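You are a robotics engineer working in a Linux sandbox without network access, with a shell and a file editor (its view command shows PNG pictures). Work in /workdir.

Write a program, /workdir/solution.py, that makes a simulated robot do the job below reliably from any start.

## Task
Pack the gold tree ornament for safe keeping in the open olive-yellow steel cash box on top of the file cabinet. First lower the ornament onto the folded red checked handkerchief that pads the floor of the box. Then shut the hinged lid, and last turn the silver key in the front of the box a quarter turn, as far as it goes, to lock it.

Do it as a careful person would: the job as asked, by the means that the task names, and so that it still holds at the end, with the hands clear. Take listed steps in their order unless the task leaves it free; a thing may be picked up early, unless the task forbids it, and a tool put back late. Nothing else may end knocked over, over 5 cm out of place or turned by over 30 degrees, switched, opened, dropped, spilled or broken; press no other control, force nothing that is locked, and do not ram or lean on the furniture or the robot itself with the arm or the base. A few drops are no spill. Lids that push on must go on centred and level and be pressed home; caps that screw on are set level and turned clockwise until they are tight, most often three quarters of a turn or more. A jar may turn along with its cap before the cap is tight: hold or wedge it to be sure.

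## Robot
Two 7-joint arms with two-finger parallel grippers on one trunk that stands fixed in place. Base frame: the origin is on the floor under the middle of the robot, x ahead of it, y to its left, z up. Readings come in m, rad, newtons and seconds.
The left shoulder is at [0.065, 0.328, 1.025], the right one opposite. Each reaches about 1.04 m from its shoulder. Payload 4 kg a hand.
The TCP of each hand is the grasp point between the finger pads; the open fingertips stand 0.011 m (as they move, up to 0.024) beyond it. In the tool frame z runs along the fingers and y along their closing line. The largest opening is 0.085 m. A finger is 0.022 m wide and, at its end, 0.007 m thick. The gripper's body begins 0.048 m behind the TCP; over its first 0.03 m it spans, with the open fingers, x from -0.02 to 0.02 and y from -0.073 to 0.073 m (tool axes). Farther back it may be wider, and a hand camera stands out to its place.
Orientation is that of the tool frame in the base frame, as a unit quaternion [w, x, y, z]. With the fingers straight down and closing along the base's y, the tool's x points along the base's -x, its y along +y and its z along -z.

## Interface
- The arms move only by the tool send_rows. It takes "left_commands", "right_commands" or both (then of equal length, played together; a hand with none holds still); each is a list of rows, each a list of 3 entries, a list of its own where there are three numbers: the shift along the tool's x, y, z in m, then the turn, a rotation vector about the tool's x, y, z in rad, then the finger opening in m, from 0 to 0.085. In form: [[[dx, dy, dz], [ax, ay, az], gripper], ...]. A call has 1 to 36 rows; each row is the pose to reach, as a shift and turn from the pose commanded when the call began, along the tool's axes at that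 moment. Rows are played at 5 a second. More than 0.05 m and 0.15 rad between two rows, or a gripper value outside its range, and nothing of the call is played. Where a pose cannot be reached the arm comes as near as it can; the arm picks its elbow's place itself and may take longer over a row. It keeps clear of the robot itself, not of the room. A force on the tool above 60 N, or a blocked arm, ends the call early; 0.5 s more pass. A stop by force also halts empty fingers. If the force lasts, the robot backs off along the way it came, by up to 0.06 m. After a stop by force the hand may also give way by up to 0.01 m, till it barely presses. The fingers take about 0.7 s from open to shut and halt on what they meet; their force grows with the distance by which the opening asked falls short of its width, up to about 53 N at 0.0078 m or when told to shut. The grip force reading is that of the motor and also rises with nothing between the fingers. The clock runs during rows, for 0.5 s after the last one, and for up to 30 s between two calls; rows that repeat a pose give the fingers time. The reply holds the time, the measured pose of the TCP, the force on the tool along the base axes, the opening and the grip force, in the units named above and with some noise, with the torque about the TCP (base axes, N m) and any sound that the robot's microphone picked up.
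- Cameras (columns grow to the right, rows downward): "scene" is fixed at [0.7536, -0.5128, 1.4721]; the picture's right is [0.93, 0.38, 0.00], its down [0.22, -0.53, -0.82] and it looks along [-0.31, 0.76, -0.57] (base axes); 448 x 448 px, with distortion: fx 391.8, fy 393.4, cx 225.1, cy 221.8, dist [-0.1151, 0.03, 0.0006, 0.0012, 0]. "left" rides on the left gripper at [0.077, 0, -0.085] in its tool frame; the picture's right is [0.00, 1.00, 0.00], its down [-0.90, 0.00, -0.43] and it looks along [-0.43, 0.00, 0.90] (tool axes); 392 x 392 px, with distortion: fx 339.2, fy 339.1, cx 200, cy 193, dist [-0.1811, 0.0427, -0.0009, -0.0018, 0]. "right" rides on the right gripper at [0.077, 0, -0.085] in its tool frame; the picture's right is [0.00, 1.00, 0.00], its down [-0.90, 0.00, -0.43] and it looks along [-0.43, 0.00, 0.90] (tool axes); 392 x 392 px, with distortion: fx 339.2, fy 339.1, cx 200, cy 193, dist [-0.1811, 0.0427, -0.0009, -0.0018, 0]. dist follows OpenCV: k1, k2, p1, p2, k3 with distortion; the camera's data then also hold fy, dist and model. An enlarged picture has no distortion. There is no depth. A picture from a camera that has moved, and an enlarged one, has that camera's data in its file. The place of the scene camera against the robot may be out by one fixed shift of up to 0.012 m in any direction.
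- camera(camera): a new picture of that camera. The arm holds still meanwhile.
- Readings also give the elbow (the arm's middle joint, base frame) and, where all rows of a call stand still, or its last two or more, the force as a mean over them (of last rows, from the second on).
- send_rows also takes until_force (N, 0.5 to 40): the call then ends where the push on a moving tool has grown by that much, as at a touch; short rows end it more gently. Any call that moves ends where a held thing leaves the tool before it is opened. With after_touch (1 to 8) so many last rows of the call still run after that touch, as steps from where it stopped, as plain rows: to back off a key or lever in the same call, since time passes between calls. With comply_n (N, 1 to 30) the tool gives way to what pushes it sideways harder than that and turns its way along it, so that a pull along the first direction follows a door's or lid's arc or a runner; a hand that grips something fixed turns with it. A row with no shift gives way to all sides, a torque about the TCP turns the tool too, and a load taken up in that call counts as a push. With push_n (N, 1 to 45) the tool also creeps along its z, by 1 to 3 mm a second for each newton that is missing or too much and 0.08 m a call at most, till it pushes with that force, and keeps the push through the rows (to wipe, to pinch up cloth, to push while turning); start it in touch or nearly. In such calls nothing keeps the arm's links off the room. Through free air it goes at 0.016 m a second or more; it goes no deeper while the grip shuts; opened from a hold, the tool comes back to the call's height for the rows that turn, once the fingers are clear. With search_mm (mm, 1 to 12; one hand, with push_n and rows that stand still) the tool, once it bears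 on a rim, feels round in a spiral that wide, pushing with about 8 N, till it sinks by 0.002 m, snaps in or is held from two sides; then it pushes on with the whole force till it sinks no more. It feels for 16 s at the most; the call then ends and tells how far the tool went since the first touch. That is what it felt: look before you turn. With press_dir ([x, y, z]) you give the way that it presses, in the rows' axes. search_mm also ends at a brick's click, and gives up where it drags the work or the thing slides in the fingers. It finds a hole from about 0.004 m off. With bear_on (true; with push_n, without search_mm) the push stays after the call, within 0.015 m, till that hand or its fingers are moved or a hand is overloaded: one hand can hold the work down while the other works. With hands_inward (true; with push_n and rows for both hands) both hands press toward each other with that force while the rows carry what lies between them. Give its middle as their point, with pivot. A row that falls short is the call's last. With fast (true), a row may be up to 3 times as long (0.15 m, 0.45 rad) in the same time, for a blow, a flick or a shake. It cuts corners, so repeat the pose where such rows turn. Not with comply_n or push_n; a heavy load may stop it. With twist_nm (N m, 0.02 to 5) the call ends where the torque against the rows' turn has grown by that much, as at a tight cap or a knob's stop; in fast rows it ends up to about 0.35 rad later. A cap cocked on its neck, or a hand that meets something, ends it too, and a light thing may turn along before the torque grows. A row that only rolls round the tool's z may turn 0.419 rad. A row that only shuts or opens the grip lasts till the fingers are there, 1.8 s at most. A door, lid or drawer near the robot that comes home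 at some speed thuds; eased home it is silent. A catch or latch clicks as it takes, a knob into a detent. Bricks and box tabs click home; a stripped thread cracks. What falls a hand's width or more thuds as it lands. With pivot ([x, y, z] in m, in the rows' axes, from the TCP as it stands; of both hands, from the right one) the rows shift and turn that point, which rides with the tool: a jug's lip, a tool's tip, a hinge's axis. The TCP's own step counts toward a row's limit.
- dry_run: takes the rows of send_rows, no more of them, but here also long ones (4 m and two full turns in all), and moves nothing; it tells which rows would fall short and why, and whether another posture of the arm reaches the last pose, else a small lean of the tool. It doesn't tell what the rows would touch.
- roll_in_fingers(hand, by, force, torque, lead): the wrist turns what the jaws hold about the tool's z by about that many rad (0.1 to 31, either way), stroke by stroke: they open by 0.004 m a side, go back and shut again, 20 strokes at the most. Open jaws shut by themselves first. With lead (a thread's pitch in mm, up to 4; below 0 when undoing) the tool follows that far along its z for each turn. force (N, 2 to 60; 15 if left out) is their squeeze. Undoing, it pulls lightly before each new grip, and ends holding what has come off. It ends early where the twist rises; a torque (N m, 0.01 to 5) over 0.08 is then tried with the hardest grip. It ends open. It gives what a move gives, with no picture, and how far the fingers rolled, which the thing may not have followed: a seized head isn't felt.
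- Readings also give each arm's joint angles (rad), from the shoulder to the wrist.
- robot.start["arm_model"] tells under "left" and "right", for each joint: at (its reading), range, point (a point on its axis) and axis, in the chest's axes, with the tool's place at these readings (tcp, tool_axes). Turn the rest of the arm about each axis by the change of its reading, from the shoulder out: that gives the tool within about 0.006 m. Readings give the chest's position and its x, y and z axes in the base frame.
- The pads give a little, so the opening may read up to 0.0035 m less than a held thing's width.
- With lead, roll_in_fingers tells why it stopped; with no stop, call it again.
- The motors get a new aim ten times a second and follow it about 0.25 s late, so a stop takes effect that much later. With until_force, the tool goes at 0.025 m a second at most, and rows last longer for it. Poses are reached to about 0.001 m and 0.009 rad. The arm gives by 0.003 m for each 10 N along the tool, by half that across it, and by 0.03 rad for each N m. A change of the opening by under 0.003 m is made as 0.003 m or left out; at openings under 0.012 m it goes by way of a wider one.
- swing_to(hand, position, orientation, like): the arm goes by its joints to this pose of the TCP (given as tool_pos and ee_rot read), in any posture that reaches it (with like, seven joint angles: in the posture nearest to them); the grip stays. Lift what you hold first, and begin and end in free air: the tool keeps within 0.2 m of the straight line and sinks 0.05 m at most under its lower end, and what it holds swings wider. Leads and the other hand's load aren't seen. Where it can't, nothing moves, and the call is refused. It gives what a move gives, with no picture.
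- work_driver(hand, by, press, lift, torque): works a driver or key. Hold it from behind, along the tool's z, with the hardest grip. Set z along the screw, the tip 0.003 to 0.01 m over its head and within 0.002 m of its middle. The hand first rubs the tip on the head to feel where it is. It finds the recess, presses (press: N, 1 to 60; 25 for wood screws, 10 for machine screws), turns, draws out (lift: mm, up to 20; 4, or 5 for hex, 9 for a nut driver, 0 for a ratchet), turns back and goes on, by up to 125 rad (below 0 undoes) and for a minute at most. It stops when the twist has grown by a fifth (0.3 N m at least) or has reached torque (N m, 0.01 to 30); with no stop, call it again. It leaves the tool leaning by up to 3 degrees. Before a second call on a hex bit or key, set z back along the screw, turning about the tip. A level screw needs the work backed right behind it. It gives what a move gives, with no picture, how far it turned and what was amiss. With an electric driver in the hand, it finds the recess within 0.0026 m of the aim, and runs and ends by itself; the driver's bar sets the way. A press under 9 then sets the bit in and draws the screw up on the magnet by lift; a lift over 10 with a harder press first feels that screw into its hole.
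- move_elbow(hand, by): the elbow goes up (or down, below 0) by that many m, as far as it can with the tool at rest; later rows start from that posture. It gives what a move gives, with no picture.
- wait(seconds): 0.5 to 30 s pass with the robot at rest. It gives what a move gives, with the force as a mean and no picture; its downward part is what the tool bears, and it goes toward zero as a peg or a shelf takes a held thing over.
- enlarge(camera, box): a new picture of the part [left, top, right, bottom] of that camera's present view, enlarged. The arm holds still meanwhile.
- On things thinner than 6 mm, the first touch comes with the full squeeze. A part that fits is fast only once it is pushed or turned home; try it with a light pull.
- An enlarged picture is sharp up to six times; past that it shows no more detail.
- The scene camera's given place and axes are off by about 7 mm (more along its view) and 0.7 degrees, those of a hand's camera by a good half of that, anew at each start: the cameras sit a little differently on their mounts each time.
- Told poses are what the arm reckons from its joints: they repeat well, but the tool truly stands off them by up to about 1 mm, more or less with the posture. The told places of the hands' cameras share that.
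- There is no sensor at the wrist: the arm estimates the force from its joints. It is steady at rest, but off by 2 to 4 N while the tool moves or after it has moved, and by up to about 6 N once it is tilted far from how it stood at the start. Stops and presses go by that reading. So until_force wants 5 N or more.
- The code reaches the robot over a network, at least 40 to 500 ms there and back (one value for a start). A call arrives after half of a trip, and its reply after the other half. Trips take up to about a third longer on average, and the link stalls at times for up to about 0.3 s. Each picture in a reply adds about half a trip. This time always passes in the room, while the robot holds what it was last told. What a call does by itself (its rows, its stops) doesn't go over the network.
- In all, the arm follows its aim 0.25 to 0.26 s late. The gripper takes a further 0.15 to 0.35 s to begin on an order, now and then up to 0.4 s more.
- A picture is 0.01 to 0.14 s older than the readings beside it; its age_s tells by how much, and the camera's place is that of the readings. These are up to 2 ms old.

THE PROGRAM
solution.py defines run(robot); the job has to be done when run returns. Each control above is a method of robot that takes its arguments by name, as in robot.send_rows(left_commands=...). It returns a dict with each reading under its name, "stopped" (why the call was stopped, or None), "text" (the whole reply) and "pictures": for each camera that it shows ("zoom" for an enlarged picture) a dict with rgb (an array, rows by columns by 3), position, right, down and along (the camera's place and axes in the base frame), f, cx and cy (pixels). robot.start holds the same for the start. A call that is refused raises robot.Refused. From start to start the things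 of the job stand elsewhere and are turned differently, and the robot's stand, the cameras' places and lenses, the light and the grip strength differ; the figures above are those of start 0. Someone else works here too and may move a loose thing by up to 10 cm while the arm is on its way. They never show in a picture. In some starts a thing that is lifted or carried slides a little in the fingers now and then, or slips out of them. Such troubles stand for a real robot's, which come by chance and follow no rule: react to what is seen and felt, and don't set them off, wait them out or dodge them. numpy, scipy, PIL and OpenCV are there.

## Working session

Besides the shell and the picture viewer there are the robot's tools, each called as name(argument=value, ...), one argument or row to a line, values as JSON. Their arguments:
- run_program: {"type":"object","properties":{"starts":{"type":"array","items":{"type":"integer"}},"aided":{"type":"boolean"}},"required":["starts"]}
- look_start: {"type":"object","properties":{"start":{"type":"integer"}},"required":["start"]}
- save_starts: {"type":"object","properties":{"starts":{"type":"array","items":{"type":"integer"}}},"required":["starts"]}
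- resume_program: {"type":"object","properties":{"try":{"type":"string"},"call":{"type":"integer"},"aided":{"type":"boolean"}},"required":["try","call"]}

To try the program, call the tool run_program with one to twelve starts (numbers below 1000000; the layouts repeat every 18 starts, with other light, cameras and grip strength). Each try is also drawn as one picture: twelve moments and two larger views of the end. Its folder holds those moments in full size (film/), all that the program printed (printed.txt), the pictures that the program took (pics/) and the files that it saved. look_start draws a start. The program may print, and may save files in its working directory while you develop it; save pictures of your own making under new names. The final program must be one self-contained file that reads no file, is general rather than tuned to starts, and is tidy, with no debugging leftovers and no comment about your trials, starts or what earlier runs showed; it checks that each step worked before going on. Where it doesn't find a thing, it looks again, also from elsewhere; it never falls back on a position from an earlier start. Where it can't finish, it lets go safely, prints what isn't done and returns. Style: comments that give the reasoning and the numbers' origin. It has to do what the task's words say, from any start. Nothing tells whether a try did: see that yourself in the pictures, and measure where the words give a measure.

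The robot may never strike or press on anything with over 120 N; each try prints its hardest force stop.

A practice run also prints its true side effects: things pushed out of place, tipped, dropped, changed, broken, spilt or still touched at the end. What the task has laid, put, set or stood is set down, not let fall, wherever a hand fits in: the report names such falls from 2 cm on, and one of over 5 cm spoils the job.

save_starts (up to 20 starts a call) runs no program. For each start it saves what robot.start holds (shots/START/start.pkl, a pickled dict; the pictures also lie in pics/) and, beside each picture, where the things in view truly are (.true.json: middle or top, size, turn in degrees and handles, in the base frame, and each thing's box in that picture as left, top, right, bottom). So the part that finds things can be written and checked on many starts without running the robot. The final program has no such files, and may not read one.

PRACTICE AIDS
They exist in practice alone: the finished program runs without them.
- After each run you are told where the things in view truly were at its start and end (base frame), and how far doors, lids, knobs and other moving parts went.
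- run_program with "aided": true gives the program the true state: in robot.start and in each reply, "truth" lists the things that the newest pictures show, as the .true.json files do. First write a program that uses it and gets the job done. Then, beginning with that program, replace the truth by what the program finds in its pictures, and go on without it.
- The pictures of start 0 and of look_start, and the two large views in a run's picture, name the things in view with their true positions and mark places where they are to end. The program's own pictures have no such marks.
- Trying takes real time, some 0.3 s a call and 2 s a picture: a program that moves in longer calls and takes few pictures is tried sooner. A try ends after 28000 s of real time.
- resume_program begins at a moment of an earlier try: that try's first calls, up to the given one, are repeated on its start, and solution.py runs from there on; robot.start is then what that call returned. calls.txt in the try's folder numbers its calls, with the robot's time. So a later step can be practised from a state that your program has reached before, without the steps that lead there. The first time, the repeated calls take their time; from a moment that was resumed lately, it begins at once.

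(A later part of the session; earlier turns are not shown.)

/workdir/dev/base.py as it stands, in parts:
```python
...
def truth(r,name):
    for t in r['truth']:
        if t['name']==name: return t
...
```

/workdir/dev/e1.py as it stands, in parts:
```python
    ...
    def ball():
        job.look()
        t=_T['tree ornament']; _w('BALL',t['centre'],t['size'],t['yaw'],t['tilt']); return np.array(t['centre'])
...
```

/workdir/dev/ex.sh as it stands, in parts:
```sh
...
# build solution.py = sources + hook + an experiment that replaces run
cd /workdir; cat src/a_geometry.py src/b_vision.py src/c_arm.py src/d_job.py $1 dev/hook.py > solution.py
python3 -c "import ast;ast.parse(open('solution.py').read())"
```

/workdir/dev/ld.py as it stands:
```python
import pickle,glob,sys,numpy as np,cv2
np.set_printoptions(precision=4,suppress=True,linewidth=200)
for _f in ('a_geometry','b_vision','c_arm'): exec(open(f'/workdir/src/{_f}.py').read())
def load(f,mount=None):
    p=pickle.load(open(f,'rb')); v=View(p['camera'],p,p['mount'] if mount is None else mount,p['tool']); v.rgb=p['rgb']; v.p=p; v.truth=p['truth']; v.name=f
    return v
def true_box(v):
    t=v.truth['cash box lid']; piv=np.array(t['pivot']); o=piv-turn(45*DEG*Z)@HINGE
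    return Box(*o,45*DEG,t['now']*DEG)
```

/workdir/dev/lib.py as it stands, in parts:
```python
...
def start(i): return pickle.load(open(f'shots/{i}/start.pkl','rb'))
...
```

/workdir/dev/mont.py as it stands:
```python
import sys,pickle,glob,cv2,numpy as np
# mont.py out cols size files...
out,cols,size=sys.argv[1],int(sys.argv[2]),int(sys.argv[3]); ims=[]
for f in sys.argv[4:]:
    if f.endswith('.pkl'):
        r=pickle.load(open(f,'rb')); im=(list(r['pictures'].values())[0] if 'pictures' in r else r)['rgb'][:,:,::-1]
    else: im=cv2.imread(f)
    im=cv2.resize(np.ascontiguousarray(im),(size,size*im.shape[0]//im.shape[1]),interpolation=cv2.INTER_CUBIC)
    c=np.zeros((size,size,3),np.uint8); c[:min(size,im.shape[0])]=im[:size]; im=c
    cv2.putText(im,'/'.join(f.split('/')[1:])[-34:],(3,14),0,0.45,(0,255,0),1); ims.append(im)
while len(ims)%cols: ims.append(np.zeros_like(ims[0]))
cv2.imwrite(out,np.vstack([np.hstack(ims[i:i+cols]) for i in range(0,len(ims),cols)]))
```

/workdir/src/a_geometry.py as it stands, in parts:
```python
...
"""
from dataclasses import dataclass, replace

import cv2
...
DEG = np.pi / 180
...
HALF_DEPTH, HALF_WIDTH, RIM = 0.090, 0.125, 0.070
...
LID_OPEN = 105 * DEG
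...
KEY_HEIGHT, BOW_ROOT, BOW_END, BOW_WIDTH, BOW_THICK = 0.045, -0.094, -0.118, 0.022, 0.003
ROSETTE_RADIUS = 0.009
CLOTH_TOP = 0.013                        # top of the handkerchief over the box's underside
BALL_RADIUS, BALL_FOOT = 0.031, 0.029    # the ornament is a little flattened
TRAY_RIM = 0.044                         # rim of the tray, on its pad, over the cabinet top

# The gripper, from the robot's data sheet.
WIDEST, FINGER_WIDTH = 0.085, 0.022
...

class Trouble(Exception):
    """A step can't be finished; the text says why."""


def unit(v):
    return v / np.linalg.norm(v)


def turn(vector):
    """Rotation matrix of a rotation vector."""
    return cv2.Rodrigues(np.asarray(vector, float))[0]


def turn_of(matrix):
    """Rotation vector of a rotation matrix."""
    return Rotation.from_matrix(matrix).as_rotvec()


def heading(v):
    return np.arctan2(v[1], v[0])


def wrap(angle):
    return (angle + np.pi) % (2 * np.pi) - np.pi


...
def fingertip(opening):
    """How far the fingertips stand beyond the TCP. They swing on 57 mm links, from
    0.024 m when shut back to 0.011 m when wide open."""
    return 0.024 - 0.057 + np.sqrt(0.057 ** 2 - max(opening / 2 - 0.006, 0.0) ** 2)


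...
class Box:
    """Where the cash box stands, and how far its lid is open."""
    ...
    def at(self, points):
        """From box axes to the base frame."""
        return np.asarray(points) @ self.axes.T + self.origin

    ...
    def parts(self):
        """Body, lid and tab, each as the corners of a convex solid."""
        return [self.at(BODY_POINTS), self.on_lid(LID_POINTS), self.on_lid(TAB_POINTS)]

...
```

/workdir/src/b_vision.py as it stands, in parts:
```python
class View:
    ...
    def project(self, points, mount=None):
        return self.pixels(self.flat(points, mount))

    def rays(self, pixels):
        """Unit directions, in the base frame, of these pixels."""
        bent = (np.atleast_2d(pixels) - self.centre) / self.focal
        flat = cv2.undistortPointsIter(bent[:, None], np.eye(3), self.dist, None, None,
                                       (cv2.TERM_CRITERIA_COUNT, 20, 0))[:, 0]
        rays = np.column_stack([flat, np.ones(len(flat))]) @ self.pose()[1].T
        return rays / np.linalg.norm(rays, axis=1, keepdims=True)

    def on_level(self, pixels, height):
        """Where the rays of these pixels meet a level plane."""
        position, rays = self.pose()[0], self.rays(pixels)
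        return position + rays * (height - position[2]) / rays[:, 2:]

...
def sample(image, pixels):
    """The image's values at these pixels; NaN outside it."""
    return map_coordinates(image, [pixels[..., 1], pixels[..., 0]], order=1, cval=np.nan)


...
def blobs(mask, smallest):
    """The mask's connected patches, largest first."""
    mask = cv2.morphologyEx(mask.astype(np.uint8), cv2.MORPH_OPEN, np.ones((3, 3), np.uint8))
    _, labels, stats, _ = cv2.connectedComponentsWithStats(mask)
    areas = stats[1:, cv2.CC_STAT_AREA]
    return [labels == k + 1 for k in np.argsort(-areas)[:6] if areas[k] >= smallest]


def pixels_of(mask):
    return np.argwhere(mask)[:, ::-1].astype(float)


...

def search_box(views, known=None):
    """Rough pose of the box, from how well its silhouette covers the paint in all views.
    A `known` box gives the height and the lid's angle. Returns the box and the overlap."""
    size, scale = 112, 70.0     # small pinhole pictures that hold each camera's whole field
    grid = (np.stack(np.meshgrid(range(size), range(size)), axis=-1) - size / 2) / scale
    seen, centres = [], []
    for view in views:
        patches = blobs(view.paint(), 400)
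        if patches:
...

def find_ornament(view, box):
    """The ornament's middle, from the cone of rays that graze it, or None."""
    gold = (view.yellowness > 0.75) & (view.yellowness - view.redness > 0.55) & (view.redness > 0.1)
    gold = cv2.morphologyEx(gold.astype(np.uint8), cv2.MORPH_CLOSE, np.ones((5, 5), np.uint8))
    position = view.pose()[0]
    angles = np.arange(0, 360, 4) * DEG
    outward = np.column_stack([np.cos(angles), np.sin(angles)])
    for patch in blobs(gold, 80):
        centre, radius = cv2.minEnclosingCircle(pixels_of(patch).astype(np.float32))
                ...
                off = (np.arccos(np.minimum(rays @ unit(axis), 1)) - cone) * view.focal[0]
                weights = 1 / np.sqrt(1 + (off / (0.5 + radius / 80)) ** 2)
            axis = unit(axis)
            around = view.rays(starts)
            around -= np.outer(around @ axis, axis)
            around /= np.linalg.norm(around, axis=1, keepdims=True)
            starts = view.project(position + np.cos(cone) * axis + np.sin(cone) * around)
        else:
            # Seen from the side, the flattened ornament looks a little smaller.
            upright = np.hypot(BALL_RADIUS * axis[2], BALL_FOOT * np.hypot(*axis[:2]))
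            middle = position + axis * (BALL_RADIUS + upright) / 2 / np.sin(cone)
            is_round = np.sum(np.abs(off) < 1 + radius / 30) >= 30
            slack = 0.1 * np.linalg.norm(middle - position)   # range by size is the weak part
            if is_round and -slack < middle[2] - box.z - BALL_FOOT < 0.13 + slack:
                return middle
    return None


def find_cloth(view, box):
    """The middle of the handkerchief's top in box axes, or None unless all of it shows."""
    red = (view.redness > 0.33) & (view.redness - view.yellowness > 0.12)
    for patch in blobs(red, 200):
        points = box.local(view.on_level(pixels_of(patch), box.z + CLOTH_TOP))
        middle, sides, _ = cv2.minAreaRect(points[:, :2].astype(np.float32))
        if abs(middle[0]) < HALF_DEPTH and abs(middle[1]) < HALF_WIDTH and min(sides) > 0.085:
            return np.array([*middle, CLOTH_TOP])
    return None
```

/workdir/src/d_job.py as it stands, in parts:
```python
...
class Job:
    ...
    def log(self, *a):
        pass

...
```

View /workdir/dev/m.png

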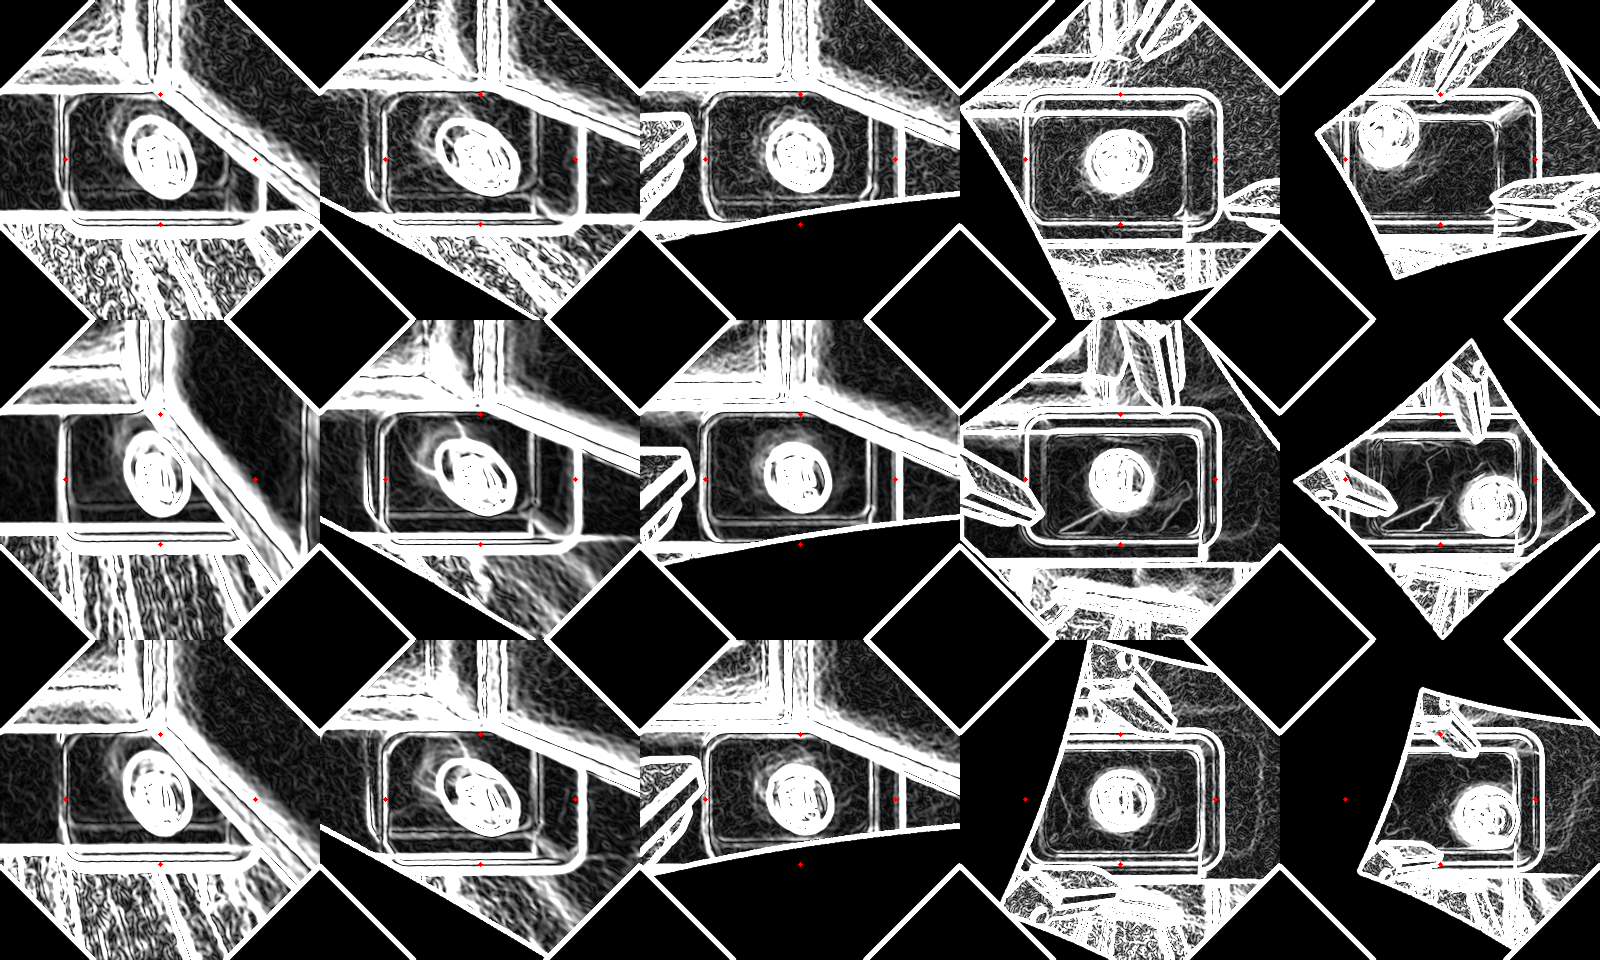

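```bash
cd /workdir; cat > dev/t9.py <<'EOF'
exec(open('dev/ld.py').read())
import time
TRAY_HALF=np.array([0.100,0.070]); TRAY_CORNER=0.028
def lip(points):
    gap=np.abs(points)-TRAY_HALF+TRAY_CORNER
    return np.linalg.norm(np.maximum(gap,0),axis=-1)+np.minimum(gap.max(axis=-1),0)-TRAY_CORNER
def doubled(image):
    rows,cols=np.gradient(image); return (cols+1j*rows)**2
def ft(views,box,near,span=0.09):
    cell=0.0015
    def grid(half):
        s=np.arange(-half,half+1)*cell; return np.stack(np.meshgrid(s,s),-1)
    plane=near[:2]+grid(80+int(span/cell)); pts=np.dstack([plane,np.full(plane.shape[:2],box.z+TRAY_RIM)])
    edges=0; cover=0
    for v in views:
        im=sample(np.log(v.bright),v.project(pts.reshape(-1,3))).reshape(plane.shape[:2])
        d=np.nan_to_num(doubled(im))
        edges=edges+d/(cv2.GaussianBlur(np.abs(d),(0,0),3)+G0**2)
    edges=np.dstack([edges.real,edges.imag]).astype(np.float32)/len(views)
    res=[]
    for yaw in np.arange(0,180,3)*DEG:
        d=lip(grid(80)@turn(yaw*Z)[:2,:2]); t=doubled(d/cell)*np.exp(-(d/cell)**2); t/=np.abs(t).sum()
        s=cv2.matchTemplate(edges,np.dstack([t.real,t.imag]).astype(np.float32),cv2.TM_CCORR)
        _,m,_,(c,r)=cv2.minMaxLoc(s); res.append((m,yaw,plane[r+80,c+80]))
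    res.sort(key=lambda r:-r[0]); b=res[0]
    second=max([r[0] for r in res if abs(wrap(2*(r[1]-b[1])))>30*DEG])
    return b,second
for G0 in (0.004,0.008):
  print('G0',G0)
  for run in ('007_start5','007_start0','007_start11'):
    fs=sorted(glob.glob(f'runs/{run}/*_left.pkl')); m=load(fs[-1]).mount
    c0=np.array(load(fs[0]).truth['tree ornament']['centre']); vs=[load(f,m) for f in fs[1:6]]; box=true_box(vs[0])
    for idx in ([0],[1],[2],[3],[4],[0,1,2],[3,4],[0,1,2,3,4]):
        t=time.time(); (s,yaw,p),s2=ft([vs[i] for i in idx],box,c0+[0.02,0.03,0])
        print(run,idx,'%.2f %.2f yaw %.0f'%(s,s2,yaw/DEG),np.round((p-c0[:2])*1e3,1),'%.2fs'%(time.time()-t))
    print('elsewhere',[round(ft(vs[:3],box,box.at(q))[0][0],2) for q in ([0,0,0],[0,0.2,0],[-0.2,0,0],[0.3,0,0])])
EOF
python3 dev/t9.py
```

```text
G0 0.004
007_start5 [0] 0.94 0.60 yaw 45 [6.5 1.5] 0.36s
007_start5 [1] 1.32 0.65 yaw 45 [3.5 0. ] 0.34s
007_start5 [2] 0.82 0.54 yaw 45 [-1.  3.] 0.34s
007_start5 [3] 1.64 1.06 yaw 45 [0.5 0. ] 0.34s
007_start5 [4] 1.00 0.62 yaw 45 [-1.  -1.5] 0.34s
007_start5 [0, 1, 2] 0.90 0.45 yaw 45 [3.5 0. ] 0.35s
007_start5 [3, 4] 1.30 0.80 yaw 45 [0.5 0. ] 0.34s
007_start5 [0, 1, 2, 3, 4] 0.97 0.47 yaw 45 [0.5 0. ] 0.38s
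elsewhere [0.67, 0.39, 0.35, 0.51]
007_start0 [0] 1.17 0.62 yaw 45 [-61. -60.] 0.34s
007_start0 [1] 1.25 0.64 yaw 45 [ 0.5 -1.5] 0.34s
007_start0 [2] 0.83 0.62 yaw 45 [-53.5 -49.5] 0.35s
007_start0 [3] 1.55 1.09 yaw 45 [-1.  0.] 0.34s
007_start0 [4] 1.09 0.86 yaw 45 [ 18.5 -19.5] 0.35s
007_start0 [0, 1, 2] 0.94 0.42 yaw 45 [0.5 0. ] 0.36s
007_start0 [3, 4] 1.21 0.84 yaw 45 [-1.  0.] 0.35s
007_start0 [0, 1, 2, 3, 4] 1.03 0.47 yaw 45 [-1.  0.] 0.36s
elsewhere [0.85, 0.37, 0.58, 0.6]
007_start11 [0] 1.06 0.60 yaw 45 [-1.  0.] 0.35s
007_start11 [1] 1.39 0.65 yaw 45 [3.5 1.5] 0.34s
007_start11 [2] 0.72 0.63 yaw 45 [0.5 3. ] 0.34s
007_start11 [3] 1.32 1.13 yaw 45 [2.  1.5] 0.34s
007_start11 [4] 1.15 0.99 yaw 45 [ 6.5 -3. ] 0.35s
007_start11 [0, 1, 2] 0.90 0.43 yaw 45 [2. 3.] 0.36s
007_start11 [3, 4] 1.19 0.87 yaw 45 [2.  1.5] 0.35s
007_start11 [0, 1, 2, 3, 4] 1.00 0.46 yaw 45 [2.  1.5] 0.37s
elsewhere [0.79, 0.38, 0.43, 0.51]
G0 0.008
007_start5 [0] 0.90 0.60 yaw 45 [6.5 1.5] 0.35s
007_start5 [1] 1.29 0.63 yaw 45 [3.5 0. ] 0.34s
007_start5 [2] 0.79 0.54 yaw 45 [-1.  3.] 0.35s
007_start5 [3] 1.63 1.06 yaw 45 [0.5 0. ] 0.35s
007_start5 [4] 1.00 0.62 yaw 45 [-1.  -1.5] 0.34s
007_start5 [0, 1, 2] 0.87 0.43 yaw 45 [3.5 0. ] 0.35s
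007_start5 [3, 4] 1.29 0.80 yaw 45 [0.5 0. ] 0.35s
007_start5 [0, 1, 2, 3, 4] 0.95 0.46 yaw 45 [0.5 0. ] 0.37s
elsewhere [0.64, 0.38, 0.36, 0.5]
007_start0 [0] 1.17 0.56 yaw 45 [-61. -60.] 0.34s
007_start0 [1] 1.23 0.62 yaw 45 [ 0.5 -1.5] 0.34s
007_start0 [2] 0.82 0.61 yaw 45 [-53.5 -49.5] 0.35s
007_start0 [3] 1.54 1.09 yaw 45 [-1.  0.] 0.34s
007_start0 [4] 1.07 0.85 yaw 45 [ 18.5 -19.5] 0.34s
007_start0 [0, 1, 2] 0.92 0.40 yaw 45 [0.5 0. ] 0.34s
007_start0 [3, 4] 1.20 0.83 yaw 45 [-1.  0.] 0.33s
007_start0 [0, 1, 2, 3, 4] 1.02 0.47 yaw 45 [-1.  0.] 0.35s
elsewhere [0.83, 0.37, 0.59, 0.55]
007_start11 [0] 1.04 0.58 yaw 45 [-1.  0.] 0.33s
007_start11 [1] 1.35 0.64 yaw 45 [3.5 1.5] 0.34s
007_start11 [2] 0.71 0.59 yaw 45 [0.5 3. ] 0.33s
007_start11 [3] 1.31 1.12 yaw 45 [2.  1.5] 0.33s
007_start11 [4] 1.15 0.99 yaw 45 [ 6.5 -3. ] 0.33s
007_start11 [0, 1, 2] 0.88 0.41 yaw 45 [2. 3.] 0.34s
007_start11 [3, 4] 1.19 0.87 yaw 45 [2.  1.5] 0.34s
007_start11 [0, 1, 2, 3, 4] 0.99 0.46 yaw 45 [2.  1.5] 0.34s
elsewhere [0.78, 0.37, 0.44, 0.49]
```

```bash
cd /workdir; python3 dev/mont.py dev/m.png 4 400 runs/007_start5/{19,20,21,22,23,24,26,27}_left.pkl
```

```text
(no output)
```

View /workdir/dev/m.png

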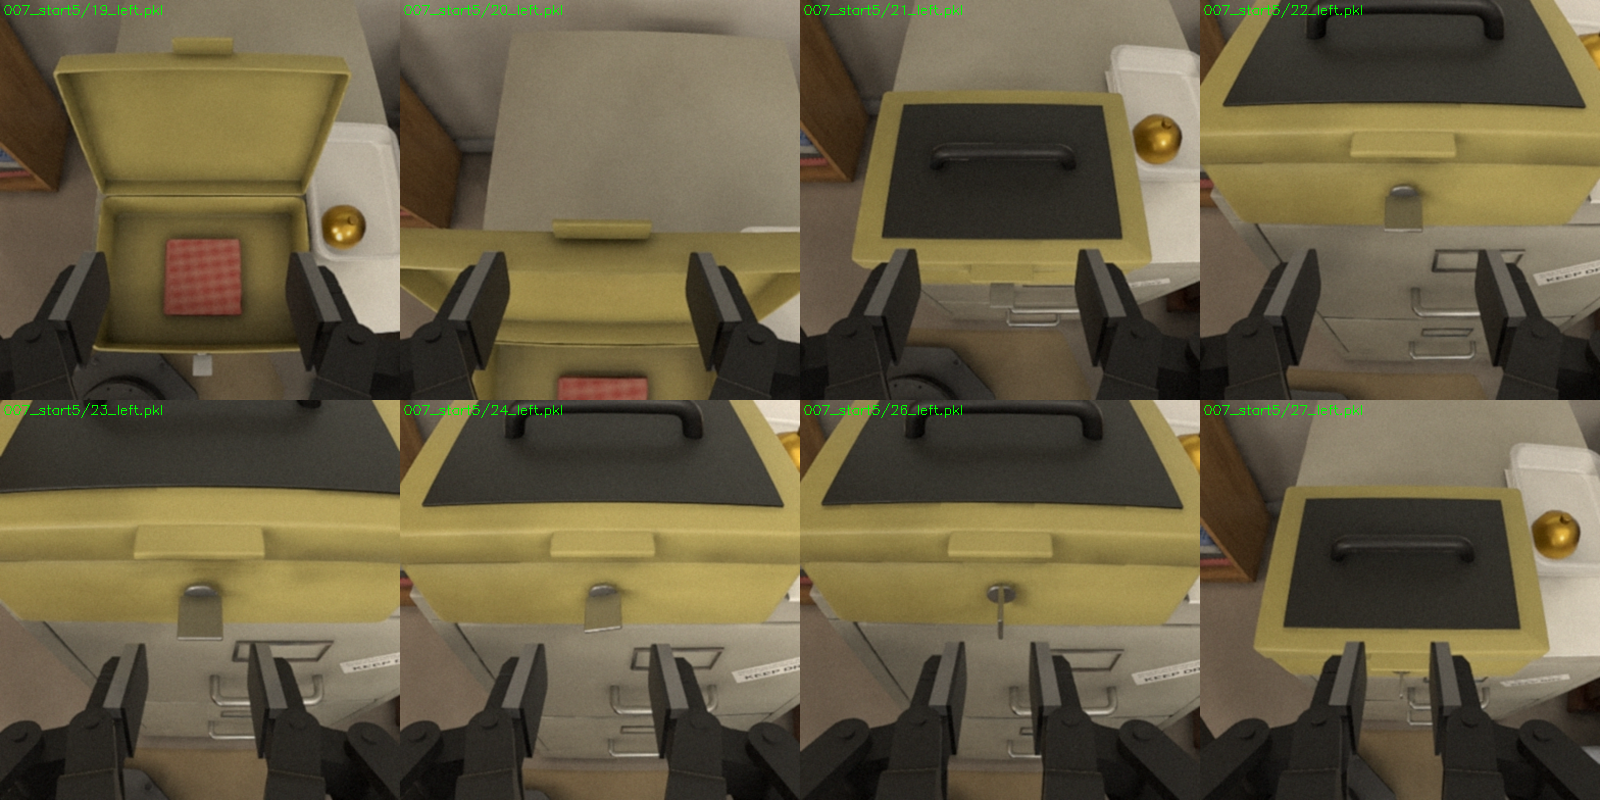

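```bash
cd /workdir; cp -r src dev/src_old; python3 - <<'EOF'
import re
p='src/a_geometry.py'; s=open(p).read()
s=s.replace("""ROSETTE_RADIUS = 0.009
""","")
s=s.replace("""BALL_RADIUS, BALL_FOOT = 0.031, 0.029    # the ornament is a little flattened
TRAY_RIM = 0.044                         # rim of the tray, on its pad, over the cabinet top
""","""BALL_RADIUS = 0.029
# The clear tray that holds the ornament: its lip in plan, and heights over the cabinet top.
TRAY_HALF, TRAY_CORNER, TRAY_LIP = np.array([0.100, 0.070]), 0.028, 0.010
TRAY_FLOOR, TRAY_RIM = 0.008, 0.044
""")
s=s.replace('''class Trouble(Exception):
    """A step can't be finished; the text says why."""
''','''class Trouble(Exception):
    """A step can't go on as planned; the text says why."""


class OutOfReach(Trouble):
    """The arm in use can't make a move that the step needs."""
''')
s=s.rstrip('\n')+'''


def beyond_lip(plan):
    """How far points in the tray's plan lie outside its lip; below 0 inside."""
    gap = np.abs(plan) - TRAY_HALF + TRAY_CORNER
    return (np.linalg.norm(np.maximum(gap, 0), axis=-1) + np.minimum(gap.max(axis=-1), 0)
            - TRAY_CORNER)


@dataclass(frozen=True)
class Tray:
    """Where the tray stands; the origin lies on the cabinet top."""
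    origin: np.ndarray
    yaw: float

    def local(self, points):
        return (points - self.origin) @ turn(self.yaw * Z)

    def distance(self, points):
        """Distance of each point from the tray's wall and floor."""
        p = self.local(points)
        out = beyond_lip(p[:, :2])
        wall = np.maximum([np.abs(out + TRAY_LIP / 2) - TRAY_LIP / 2, p[:, 2] - TRAY_RIM], 0)
        floor = np.maximum([out, p[:, 2] - TRAY_FLOOR], 0)
        return np.minimum(np.hypot(*wall), np.hypot(*floor))


'''
open(p,'w').write(s)

p='src/b_vision.py'; s=open(p).read()
old=s[s.index("            # Seen from the side, the flattened"):s.index("def find_cloth")]
new='''            middle = position + axis * BALL_RADIUS / np.sin(cone)
            is_round = np.sum(np.abs(off) < 1 + radius / 30) >= 30
            slack = 0.1 * np.linalg.norm(middle - position)   # range by size is the weak part
            if is_round and -slack < middle[2] - box.z - BALL_RADIUS < 0.13 + slack:
                return middle
    return None


def find_tray(views, box, ball):
    """The clear tray round or near the ornament, or None. Its lip shows only as a faint
    line, so the views are laid on the lip's level, where that line alone agrees between
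    them, and are matched to its shape. Slopes are squared as complex numbers: this keeps
    a line's direction and drops whether it is light or dark."""
    cell, half, span = 0.0015, 80, 100      # the template's half side and the search, in cells

    def square(cells):
        steps = np.arange(-cells, cells + 1) * cell
        return np.stack(np.meshgrid(steps, steps), axis=-1)

    def lines(image):
        rows, columns = np.gradient(image)
        return np.nan_to_num((columns + 1j * rows) ** 2)

    def channels(image):
        return np.dstack([image.real, image.imag]).astype(np.float32)

    plan = ball[:2] + square(half + span)
    level = np.dstack([plan, np.full(plan.shape[:2], box.z + TRAY_RIM)]).reshape(-1, 3)
    seen = 0
    for view in views:
        pixels = view.project(level).reshape(plan.shape)
        slopes = lines(sample(np.log(view.bright), pixels))
        # Faint and strong lines count alike, down to the grain of 0.6 % a cell.
        slopes /= cv2.GaussianBlur(np.abs(slopes), (0, 0), 3) + 0.006 ** 2
        seen += slopes * (sample(view.yellowness, pixels) < 0.35) / len(views)
    best = 0.0, None
    for yaw in np.arange(0, 180, 3) * DEG:
        out = beyond_lip(square(half) @ turn(yaw * Z)[:2, :2]) / cell
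        template = lines(out) * np.exp(-out ** 2)
        match = cv2.matchTemplate(channels(seen), channels(template / np.abs(template).sum()),
                                  cv2.TM_CCORR)
        _, score, _, (column, row) = cv2.minMaxLoc(match)
        if score > best[0]:
            best = score, Tray(np.array([*plan[row + half, column + half], box.z]), yaw)
    return best


'''
s=s.replace(old,new)
open(p,'w').write(s)
EOF
cat > dev/t9.py <<'EOF'
exec(open('dev/ld.py').read())
import time
for run in ('007_start5','007_start0','007_start11'):
    fs=sorted(glob.glob(f'runs/{run}/*_left.pkl')); m=load(fs[-1]).mount
    c0=np.array(load(fs[0]).truth['tree ornament']['centre']); vs=[load(f,m) for f in fs[1:6]]; box=true_box(vs[0])
    for idx in ([0],[1],[2],[3],[4],[0,1,2],[3,4]):
        t=time.time(); s,tr=find_tray([vs[i] for i in idx],box,c0+[0.02,0.03,0])
        print(run,idx,'%.2f yaw %.0f'%(s,tr.yaw/DEG),np.round((tr.origin-c0)[:2]*1e3,1),'%.2fs'%(time.time()-t))
    print('elsewhere',[round(find_tray(vs[:3],box,box.at(q))[0],2) for q in ([0,0.05,0],[0,0.2,0],[-0.2,0,0],[0.3,0,0])])
EOF
python3 dev/t9.py; python3 - <<'EOF'
import pickle,numpy as np
s=pickle.load(open('/workdir/shots/5/start.pkl','rb'))
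for h in('left','right'): print(np.round(s['arm_model'][h]['range'],2).tolist())
EOF
```

```text
007_start5 [0] 0.91 yaw 45 [6.5 1.5] 0.55s
007_start5 [1] 1.23 yaw 45 [3.5 0. ] 0.54s
007_start5 [2] 0.80 yaw 45 [-64. -60.] 0.54s
007_start5 [3] 1.62 yaw 45 [0.5 0. ] 0.52s
007_start5 [4] 0.99 yaw 45 [ 0.5 -1.5] 0.52s
007_start5 [0, 1, 2] 0.83 yaw 45 [3.5 0. ] 0.56s
007_start5 [3, 4] 1.29 yaw 45 [0.5 0. ] 0.53s
elsewhere [0.39, 0.38, 0.33, 0.42]
007_start0 [0] 0.96 yaw 45 [0.5 0. ] 0.51s
007_start0 [1] 1.17 yaw 45 [ 0.5 -1.5] 0.51s
007_start0 [2] 0.82 yaw 45 [-64. -60.] 0.50s
007_start0 [3] 1.52 yaw 45 [-1.  0.] 0.51s
007_start0 [4] 1.02 yaw 45 [ 18.5 -19.5] 0.51s
007_start0 [0, 1, 2] 0.87 yaw 45 [0.5 0. ] 0.54s
007_start0 [3, 4] 1.16 yaw 45 [-1.  0.] 0.51s
elsewhere [0.41, 0.4, 0.42, 0.4]
007_start11 [0] 1.05 yaw 45 [-62.5 -63. ] 0.51s
007_start11 [1] 1.29 yaw 45 [3.5 1.5] 0.50s
007_start11 [2] 0.67 yaw 45 [-62.5 -60. ] 0.50s
007_start11 [3] 1.32 yaw 45 [2.  1.5] 0.51s
007_start11 [4] 1.12 yaw 45 [ 6.5 -3. ] 0.50s
007_start11 [0, 1, 2] 0.84 yaw 45 [2. 3.] 0.53s
007_start11 [3, 4] 1.18 yaw 45 [2.  1.5] 0.49s
elsewhere [0.46, 0.4, 0.43, 0.24]
[[-3.05, 3.05], [-2.2, 2.2], [-3.05, 3.05], [0.03, 2.53], [-3.05, 3.05], [-2.04, 2.04], [-3.05, 3.05]]
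[[-3.05, 3.05], [-2.2, 2.2], [-3.05, 3.05], [0.03, 2.53], [-3.05, 3.05], [-2.04, 2.04], [-3.05, 3.05]]
```

```bash
cd /workdir; python3 - <<'EOF'
p='src/b_vision.py'; s=open(p).read()
old=s[s.index("    best = 0.0, None\n    for yaw in np.arange(0, 180, 3)"):s.index("def find_cloth")]
new='''    best, tray = TRAY_MATCH, None
    for yaw in np.arange(0, 180, 3) * DEG:
        axes = turn(yaw * Z)[:2, :2]
        out = beyond_lip(square(half) @ axes) / cell
        # Straight edges abound on the cabinet; round corners are the tray's own.
        in_corner = np.all(np.abs(square(half) @ axes) > TRAY_HALF - TRAY_CORNER, axis=-1)
        template = lines(out) * np.exp(-out ** 2) * (1 + in_corner)
        match = cv2.matchTemplate(channels(seen), channels(template / np.abs(template).sum()),
                                  cv2.TM_CCORR)
        # The wall can't run through the ornament.
        match *= np.abs(beyond_lip(square(span) @ axes) + TRAY_LIP / 2) > BALL_RADIUS - 0.003
        _, score, _, (column, row) = cv2.minMaxLoc(match)
        if score > best:
            best, tray = score, Tray(np.array([*plan[row + half, column + half], box.z]), yaw)
    return best, tray


'''
s=s.replace(old,new).replace("def find_tray(","TRAY_MATCH = 0.0\n\n\ndef find_tray(")
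open(p,'w').write(s)
EOF
sed -i 's/find_tray(\[vs\[i\] for i in idx\],box,c0+\[0.02,0.03,0\])/find_tray([vs[i] for i in idx],box,c0+[0.055,0.02,0])/' dev/t9.py; python3 dev/t9.py
```

```text
007_start5 [0] 0.89 yaw 45 [ 4.  -2.5] 0.68s
007_start5 [1] 1.16 yaw 45 [4.  0.5] 0.64s
007_start5 [2] 0.71 yaw 45 [-63.5 -59.5] 0.62s
007_start5 [3] 1.60 yaw 45 [ 1. -1.] 0.64s
007_start5 [4] 1.02 yaw 45 [-0.5 -1. ] 0.65s
007_start5 [0, 1, 2] 0.76 yaw 45 [ 4. -1.] 0.68s
007_start5 [3, 4] 1.26 yaw 45 [ 1. -1.] 0.67s
elsewhere [0.36, 0.35, 0.29, 0.39]
007_start0 [0] 0.88 yaw 45 [-0.5 -1. ] 0.68s
007_start0 [1] 1.10 yaw 45 [-0.5 -2.5] 0.71s
007_start0 [2] 0.71 yaw 45 [-63.5 -59.5] 0.70s
007_start0 [3] 1.45 yaw 45 [-0.5  0.5] 0.69s
007_start0 [4] 0.83 yaw 45 [ 7.  -8.5] 0.68s
007_start0 [0, 1, 2] 0.81 yaw 45 [-0.5 -1. ] 0.72s
007_start0 [3, 4] 1.09 yaw 45 [-0.5 -1. ] 0.71s
elsewhere [0.37, 0.36, 0.38, 0.36]
007_start11 [0] 1.00 yaw 45 [-2. -1.] 0.67s
007_start11 [1] 1.20 yaw 45 [4. 2.] 0.68s
007_start11 [2] 0.62 yaw 45 [-63.5 -61. ] 0.68s
007_start11 [3] 1.26 yaw 45 [1. 2.] 0.63s
007_start11 [4] 1.03 yaw 45 [1. 2.] 0.66s
007_start11 [0, 1, 2] 0.76 yaw 45 [2.5 2. ] 0.68s
007_start11 [3, 4] 1.15 yaw 45 [1. 2.] 0.67s
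elsewhere [0.37, 0.35, 0.38, 0.2]
```

```bash
cd /workdir; cat > src/c_arm.py <<'EOF'
def gripper_spheres(opening, pads=True):
    """Spheres that cover the gripper and the wrist, as rows of x, y, z, radius in tool axes."""
    tip, half = fingertip(opening), opening / 2
    spheres = [(0, y, -0.068, 0.02) for y in (-0.025, 0, 0.025)]                # palm
    spheres += [(0, 0, z, 0.045) for z in np.arange(-0.115, -0.32, -0.025)]     # wrist
    spheres += [(-0.046, 0, z, 0.021) for z in (-0.092, -0.115)]                # side block
    spheres += [(0.082, 0, -0.097, 0.024), (0.055, 0, -0.11, 0.012)]            # hand camera
    spheres += [(0.056, y, -0.147, 0.026) for y in (-0.028, 0, 0.028)]          # its housing
    joint, knuckle = np.array([half + 0.014, tip - 0.047]), np.array([0.06, tip - 0.082])
    for x, side in product((-1, 1), (-1, 1)):
        for y, z in np.linspace(joint, knuckle, 4):                             # finger links
            spheres.append((x * 0.007, side * y, z, 0.011))
        if pads:    # 7 mm thick at the tip, 14 mm at the root
            spheres += [(x * FINGER_WIDTH / 2, side * (half + y), tip, 0) for y in (0, 0.007)]
            for back, r in np.linspace((0.004, 0.004), (0.036, 0.007), 5):
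                spheres.append((x * (FINGER_WIDTH / 2 - r), side * (half + r), tip - back, r))
    return np.array(spheres)


def between(start, end, shift, angle):
    """Poses from `start` (left out) to `end`, at most `shift` and `angle` apart.
    A pose is the TCP's position and the tool's axes, as the columns of a matrix."""
    (p0, axes0), (p1, axes1) = start, end
    vector = turn_of(axes0.T @ axes1)
    count = int(max(np.linalg.norm(p1 - p0) / shift, np.linalg.norm(vector) / angle)) + 1
    return [(p0 + (p1 - p0) * t, axes0 @ turn(vector * t))
            for t in np.arange(1, count + 1) / count]


def filled(poses, shift, angle):
    """The first pose, and on through the others in even steps."""
    return [poses[0]] + [pose for start, end in zip(poses, poses[1:])
                         for pose in between(start, end, shift, angle)]


def shifted(pose, by):
    return pose[0] + by, pose[1]


def raised(pose, height):
    """The pose moved straight up to at least this height."""
    return shifted(pose, max(height - pose[0][2], 0) * Z)


def drawn_back(pose, by):
    """The pose moved back along the tool's own axis."""
    return shifted(pose, -by * pose[1][:, 2])


class Arm:
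    """One arm: a model of its joints to plan with, and its moves."""

    def __init__(self, robot, hand, readings):
        self.robot, self.hand, self.readings = robot, hand, readings
        model = robot.start["arm_model"][hand]
        chest, chest_axes = np.array(readings["chest position"]), np.array(readings["chest axes"])
        self.model_angles, self.limits = np.array(model["at"]), np.array(model["range"])
        self.joint_points = np.array(model["point"]) @ chest_axes + chest
        self.joint_axes = np.array([unit(a) for a in np.array(model["axis"]) @ chest_axes])
        self.model_tcp = np.array(model["tcp"]) @ chest_axes + chest
        self.model_axes = Rotation.from_matrix((model["tool_axes"] @ chest_axes).T).as_matrix()
        self.shoulder = self.joint_points[1]
        self.opening = WIDEST       # the opening that the next rows ask for
        self.aim = self.pose        # the pose last commanded
        self.clicks = 0             # how many calls have heard a click

    def reading(self, name):
        return self.readings[f"{self.hand}_{name}"]

    @property
    def pose(self):
        w, x, y, z = self.reading("ee_rot")
        return np.array(self.reading("tool_pos")), Rotation.from_quat([x, y, z, w]).as_matrix()

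    @property
    def width(self):
        return self.reading("grip_width")

    def forward(self, angles):
        """The tool's pose, and each joint's point and axis, at these joint angles."""
        rotation, shift, points, axes = np.eye(3), np.zeros(3), [], []
        for point, axis, angle in zip(self.joint_points, self.joint_axes,
                                      angles - self.model_angles):
            points.append(rotation @ point + shift)
            axes.append(rotation @ axis)
            rotation = rotation @ turn(axis * angle)
            shift = points[-1] - rotation @ point
        tool = rotation @ self.model_tcp + shift, rotation @ self.model_axes
        return tool, np.array(points), np.array(axes)

    def slack(self, angles):
        return np.minimum(angles - self.limits[:, 0], self.limits[:, 1] - angles)

    def solve(self, pose, angles=None):
        """Joint angles for a pose, or None. Without `angles` to start from, the posture is
        the plain one: facing the target with the elbow up, over everything on the cabinet."""
        if angles is None:
            facing = heading(drawn_back(pose, 0.2)[0] - self.shoulder)
            angles = np.array([facing * self.joint_axes[0, 2], 0.6, 0, 1.4, 0, 0.7, 0])
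            axes, _, joint_axes = self.forward(angles)
            angles[6] = turn_of(pose[1] @ axes[1].T) @ joint_axes[6]
        for _ in range(30):
            (position, axes), points, joint_axes = self.forward(angles)
            error = np.concatenate([pose[0] - position, 0.3 * turn_of(pose[1] @ axes.T)])
            if np.linalg.norm(error) < 0.001:
                return angles
            # Damped least squares, in which joints near their ends move least.
            slopes = np.vstack([np.cross(joint_axes, position - points).T, 0.3 * joint_axes.T])
            eager = slopes * np.clip(self.slack(angles) / 0.5, 0.05, 1)
            change = eager.T @ np.linalg.solve(eager @ slopes.T + 2e-4 * np.eye(6), error)
            angles = np.clip(angles + change * min(1, 0.3 / np.abs(change).max()), *self.limits.T)
        return None

    def margin(self, poses):
        """How near any joint comes to its end along these poses; below 0 if out of reach.
        An upright upper arm counts as an end too: past it, the elbow swings round."""
        angles, least = None, np.inf
        for pose in poses:
            angles = self.solve(pose, angles)
            if angles is None:
                return -1.0
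            least = min(least, self.slack(angles).min(), angles[1] + 0.1)
        return least

    def rows(self, origin, poses):
        position, axes = origin
        return {f"{self.hand}_commands": [
            [((p - position) @ axes).tolist(), turn_of(axes.T @ a).tolist(), float(self.opening)]
            for p, a in poses]}

    def can_follow(self, poses):
        """Ask the robot whether it reaches these poses, in turn, from where it is."""
        try:
            return "short" not in self.robot.dry_run(**self.rows(self.pose, poses))["text"]
        except self.robot.Refused:
            return False

    def note(self, reply):
        self.readings.update(reply)
        self.clicks += "click" in reply["text"]

    def move(self, poses, speed=0.2, spin=0.6, touching=False, **stops):
        """Go through the poses at `speed` (m/s) and `spin` (rad/s); rows play 5 a second.
        Rows count from the pose last commanded. In free air the measured pose stands for
        that, which keeps errors from adding up; while `touching` it would add the arm's
        give each time. Returns whether one of the `stops` ended the move."""
        origin = self.aim if touching else self.pose
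        way = filled([origin, *poses], speed / 5, spin / 5)[1:] + [poses[-1]]
        for first in range(0, len(way), 36):
            part = way[first:first + 36]
            reply = self.robot.send_rows(**self.rows(origin, part), **stops)
            self.note(reply)
            stopped, short = reply["stopped"], "out of reach" in reply["text"]
            origin = self.aim = self.pose if stopped or short else part[-1]
            if stopped and "asked" in stopped:
                return True
            if stopped:
                raise Trouble(stopped.split(";")[0])
            if short:
                raise OutOfReach(f"the {self.hand} arm fell short")
        return False

    def grip(self, opening):
        """Set the fingers, with the tool still. The rows give them 1.2 s, enough to arrive."""
        self.opening = opening
        self.note(self.robot.send_rows(**self.rows(self.aim, [self.aim] * 6)))

    def swing(self, pose):
        """Go to the pose by the joints, into the plain posture."""
        angles = self.solve(pose)
        x, y, z, w = Rotation.from_matrix(pose[1]).as_quat().tolist()
        if angles is not None:
            with suppress(self.robot.Refused):
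                self.note(self.robot.swing_to(hand=self.hand, position=pose[0].tolist(),
                                              orientation=[w, x, y, z], like=angles.tolist()))
                self.aim = self.pose
        if np.linalg.norm(self.pose[0] - pose[0]) > 0.02:
            raise OutOfReach(f"the {self.hand} arm can't swing into place")


EOF
python3 - <<'EOF'
p='src/a_geometry.py'; s=open(p).read()
s=s.replace("from dataclasses import dataclass, replace\n","from contextlib import suppress\nfrom dataclasses import dataclass, replace\nfrom itertools import product\n")
open(p,'w').write(s)
p='src/b_vision.py'; s=open(p).read()
s=s.replace("TRAY_MATCH = 0.0\n\n\n","").replace("    best, tray = TRAY_MATCH, None\n","    best, tray = 0.6, None      # a tray scores 0.75 or more, other things up to 0.45\n").replace("    return best, tray\n","    return tray\n")
old=s[s.index("def search_box"):s.index("def find_ornament")]
new='''def silhouette(view, box, size, scale):
    """The box's body and lid, drawn into a square pinhole picture with this focal length."""
    shape = np.zeros((size, size), np.uint8)
    for part in box.parts()[:2]:
        flat = np.clip(view.flat(part), -20, 20) * scale + size / 2
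        cv2.fillConvexPoly(shape, cv2.convexHull(np.int32(flat * 16)), 1, shift=4)
    return shape > 0


def pinhole_pixels(view, size, scale):
    """The view's pixel for each pixel of such a pinhole picture."""
    return view.pixels((np.stack(np.meshgrid(range(size), range(size)), axis=-1) - size / 2) / scale)


def stray_paint(views, box):
    """The share of the box's paint that shows outside the model's silhouette. An arm in
    front of the box only hides paint, so this rises only if the model is wrong."""
    size, scale = 224, 140.0
    stray, total = 1, 1
    for view in views:
        shape = cv2.dilate(np.uint8(silhouette(view, box, size, scale)), np.ones((3, 3))) > 0
        pixels = pinhole_pixels(view, size, scale)
        for rank, patch in enumerate(blobs(view.paint(), 400)):
            patch = sample(patch.astype(float), pixels) > 0.5
            if np.any(patch & shape):
                stray, total = stray + np.sum(patch & ~shape), total + np.sum(patch)
    return stray / total


def search_box(views, known=None):
    """Rough pose of the box, from how well its silhouette covers the paint in all views,
    or None. A `known` box gives the height, so that one view is enough."""
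    size, scale = 112, 70.0     # small pinhole pictures that hold each camera's whole field
    seen, centres = [], []
    for view in views:
        patches = blobs(view.paint(), 400)
        if patches:
            pixels = pinhole_pixels(view, size, scale)
            paint = sample(np.any(patches, axis=0).astype(float), pixels) > 0.5
            seen.append((view, paint, (sample(view.bright, pixels) > 70) & ~paint))
            centres.append((view, pixels_of(patches[0]).mean(axis=0)))
    if len(seen) < (1 if known else 2):
        return None

    def overlap(numbers):
        both, either = 0, 1
        for view, paint, other in seen:
            shape = silhouette(view, Box(*numbers), size, scale)
            both += np.count_nonzero(paint & shape)
            either += np.count_nonzero(paint | (other & shape))
        return both / either * (0 <= numbers[4] <= LID_OPEN + 10 * DEG)

    def climb(numbers, strides):
        moves = np.diag([1, 1, 0 if known else 1, 6, 4])    # metres and radians alike
        moves = [sign * m for m in moves if m.any() for sign in (1, -1)]
        best = overlap(numbers)
        for stride in strides:
            for _ in range(25):
                before = best
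                for move in moves:
                    score = overlap(numbers + stride * move)
                    if score > best:
                        best, numbers = score, numbers + stride * move
                if best == before:
                    break
        return best, numbers

    if known:
        middle = np.mean([view.on_level(c, known.z + RIM)[0] for view, c in centres], axis=0)
        turns = product(known.yaw + np.array([-30, 0, 30]) * DEG, (0, LID_OPEN / 2, LID_OPEN))
    else:   # the point nearest to the rays through the middle of the paint
        across = [np.eye(3) - np.outer(*view.rays(c)[[0, 0]]) for view, c in centres]
        middle = np.linalg.lstsq(sum(across), sum(
            a @ view.pose()[0] for a, (view, _) in zip(across, centres)), rcond=None)[0]
        turns = product(np.arange(-180, 180, 30) * DEG, [LID_OPEN])
    tries = [climb(np.array([*(middle - RIM * Z), *angles]), (0.04, 0.02)) for angles in turns]
    tries = [climb(numbers, (0.01, 0.005, 0.0025))
             for _, numbers in sorted(tries, key=lambda t: -t[0])[:3]]
    return Box(*max(tries, key=lambda t: t[0])[1])


'''
s=s.replace(old,new).replace("for rank, patch in enumerate(blobs(view.paint(), 400)):","for patch in blobs(view.paint(), 400):")
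s=s.replace('''def find_tray(''','''def fused(sightings):
    """One position from several (camera position, position seen). A sighting is good to
    0.3 % of its range across the line of sight, and to 1.5 % along it."""
    weights = []
    for camera, seen in sightings:
        along = np.outer(unit(seen - camera), unit(seen - camera))
        weights.append(((np.eye(3) - along) / 0.003 ** 2 + along / 0.015 ** 2)
                       / np.sum((seen - camera) ** 2))
    return np.linalg.solve(sum(weights), sum(w @ s[1] for w, s in zip(weights, sightings)))


def find_tray(''')
open(p,'w').write(s)
EOF
cat > dev/t10.py <<'EOF'
exec(open('dev/ld.py').read())
for run in ('007_start5',):
    fs=sorted(glob.glob(f'runs/{run}/*.pkl')); ms={c:load([f for f in fs if c in f][-1]).mount for c in ('left','right','scene')}
    for f in fs:
        v=load(f); v.mount=ms[v.camera]
        if 'cash box lid' not in v.truth: continue
        box=true_box(v)
        print(f[5:],'%.3f |'%stray_paint([v],box),*['%.3f'%stray_paint([v],replace(box,x=box.x+dx,y=box.y+dy)) for dx,dy in ((.014,.014),(-.014,-.014),(.014,-.014),(-.014,.014))],'| lid %.3f'%stray_paint([v],replace(box,lid=abs(box.lid-15*DEG))))
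EOF
python3 dev/t10.py
```

```text
007_start5/00_scene.pkl 0.002 | 0.041 0.099 0.005 0.022 | lid 0.200
007_start5/01_right.pkl 0.000 | 0.095 0.000 0.036 0.063 | lid 0.000
007_start5/02_left.pkl 0.007 | 0.085 0.087 0.080 0.044 | lid 0.191
007_start5/03_left.pkl 0.010 | 0.044 0.072 0.087 0.049 | lid 0.133
007_start5/04_left.pkl 0.009 | 0.044 0.034 0.085 0.056 | lid 0.045
007_start5/05_left.pkl 0.014 | 0.063 0.109 0.081 0.077 | lid 0.207
007_start5/06_scene.pkl 0.002 | 0.042 0.098 0.005 0.021 | lid 0.200
007_start5/07_left.pkl 0.000 | 0.001 0.067 0.000 0.192 | lid 0.003
007_start5/08_left.pkl 0.006 | 0.001 0.430 0.001 0.337 | lid 0.022
007_start5/09_scene.pkl 0.001 | 0.057 0.001 0.004 0.022 | lid 0.001
007_start5/10_left.pkl 0.000 | 0.028 0.049 0.000 0.217 | lid 0.026
007_start5/11_left.pkl 0.000 | 0.002 0.089 0.000 0.333 | lid 0.006
007_start5/12_left.pkl 0.000 | 0.000 0.194 0.000 0.402 | lid 0.000
007_start5/13_left.pkl 0.000 | 0.000 0.000 0.000 0.295 | lid 0.000
007_start5/14_left.pkl 0.000 | 0.001 0.058 0.000 0.296 | lid 0.006
007_start5/15_left.pkl 0.000 | 0.114 0.000 0.011 0.000 | lid 0.000
007_start5/16_scene.pkl 0.002 | 0.043 0.105 0.003 0.022 | lid 0.213
007_start5/17_left.pkl 0.000 | 0.220 0.000 0.000 0.000 | lid 0.000
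007_start5/18_left.pkl 0.000 | 0.092 0.000 0.036 0.049 | lid 0.000
007_start5/19_left.pkl 0.014 | 0.070 0.097 0.071 0.059 | lid 0.178
007_start5/20_left.pkl 0.020 | 0.058 0.300 0.065 0.044 | lid 0.610
007_start5/21_left.pkl 0.000 | 0.161 0.147 0.160 0.149 | lid 0.010
007_start5/22_left.pkl 0.001 | 0.143 0.001 0.098 0.087 | lid 0.015
007_start5/23_left.pkl 0.000 | 0.151 0.000 0.032 0.026 | lid 0.000
007_start5/24_left.pkl 0.001 | 0.143 0.001 0.099 0.090 | lid 0.015
007_start5/25_left.pkl 0.001 | 0.144 0.000 0.033 0.014 | lid 0.035
007_start5/26_left.pkl 0.001 | 0.140 0.001 0.092 0.088 | lid 0.013
007_start5/27_left.pkl 0.000 | 0.145 0.144 0.159 0.153 | lid 0.009
```

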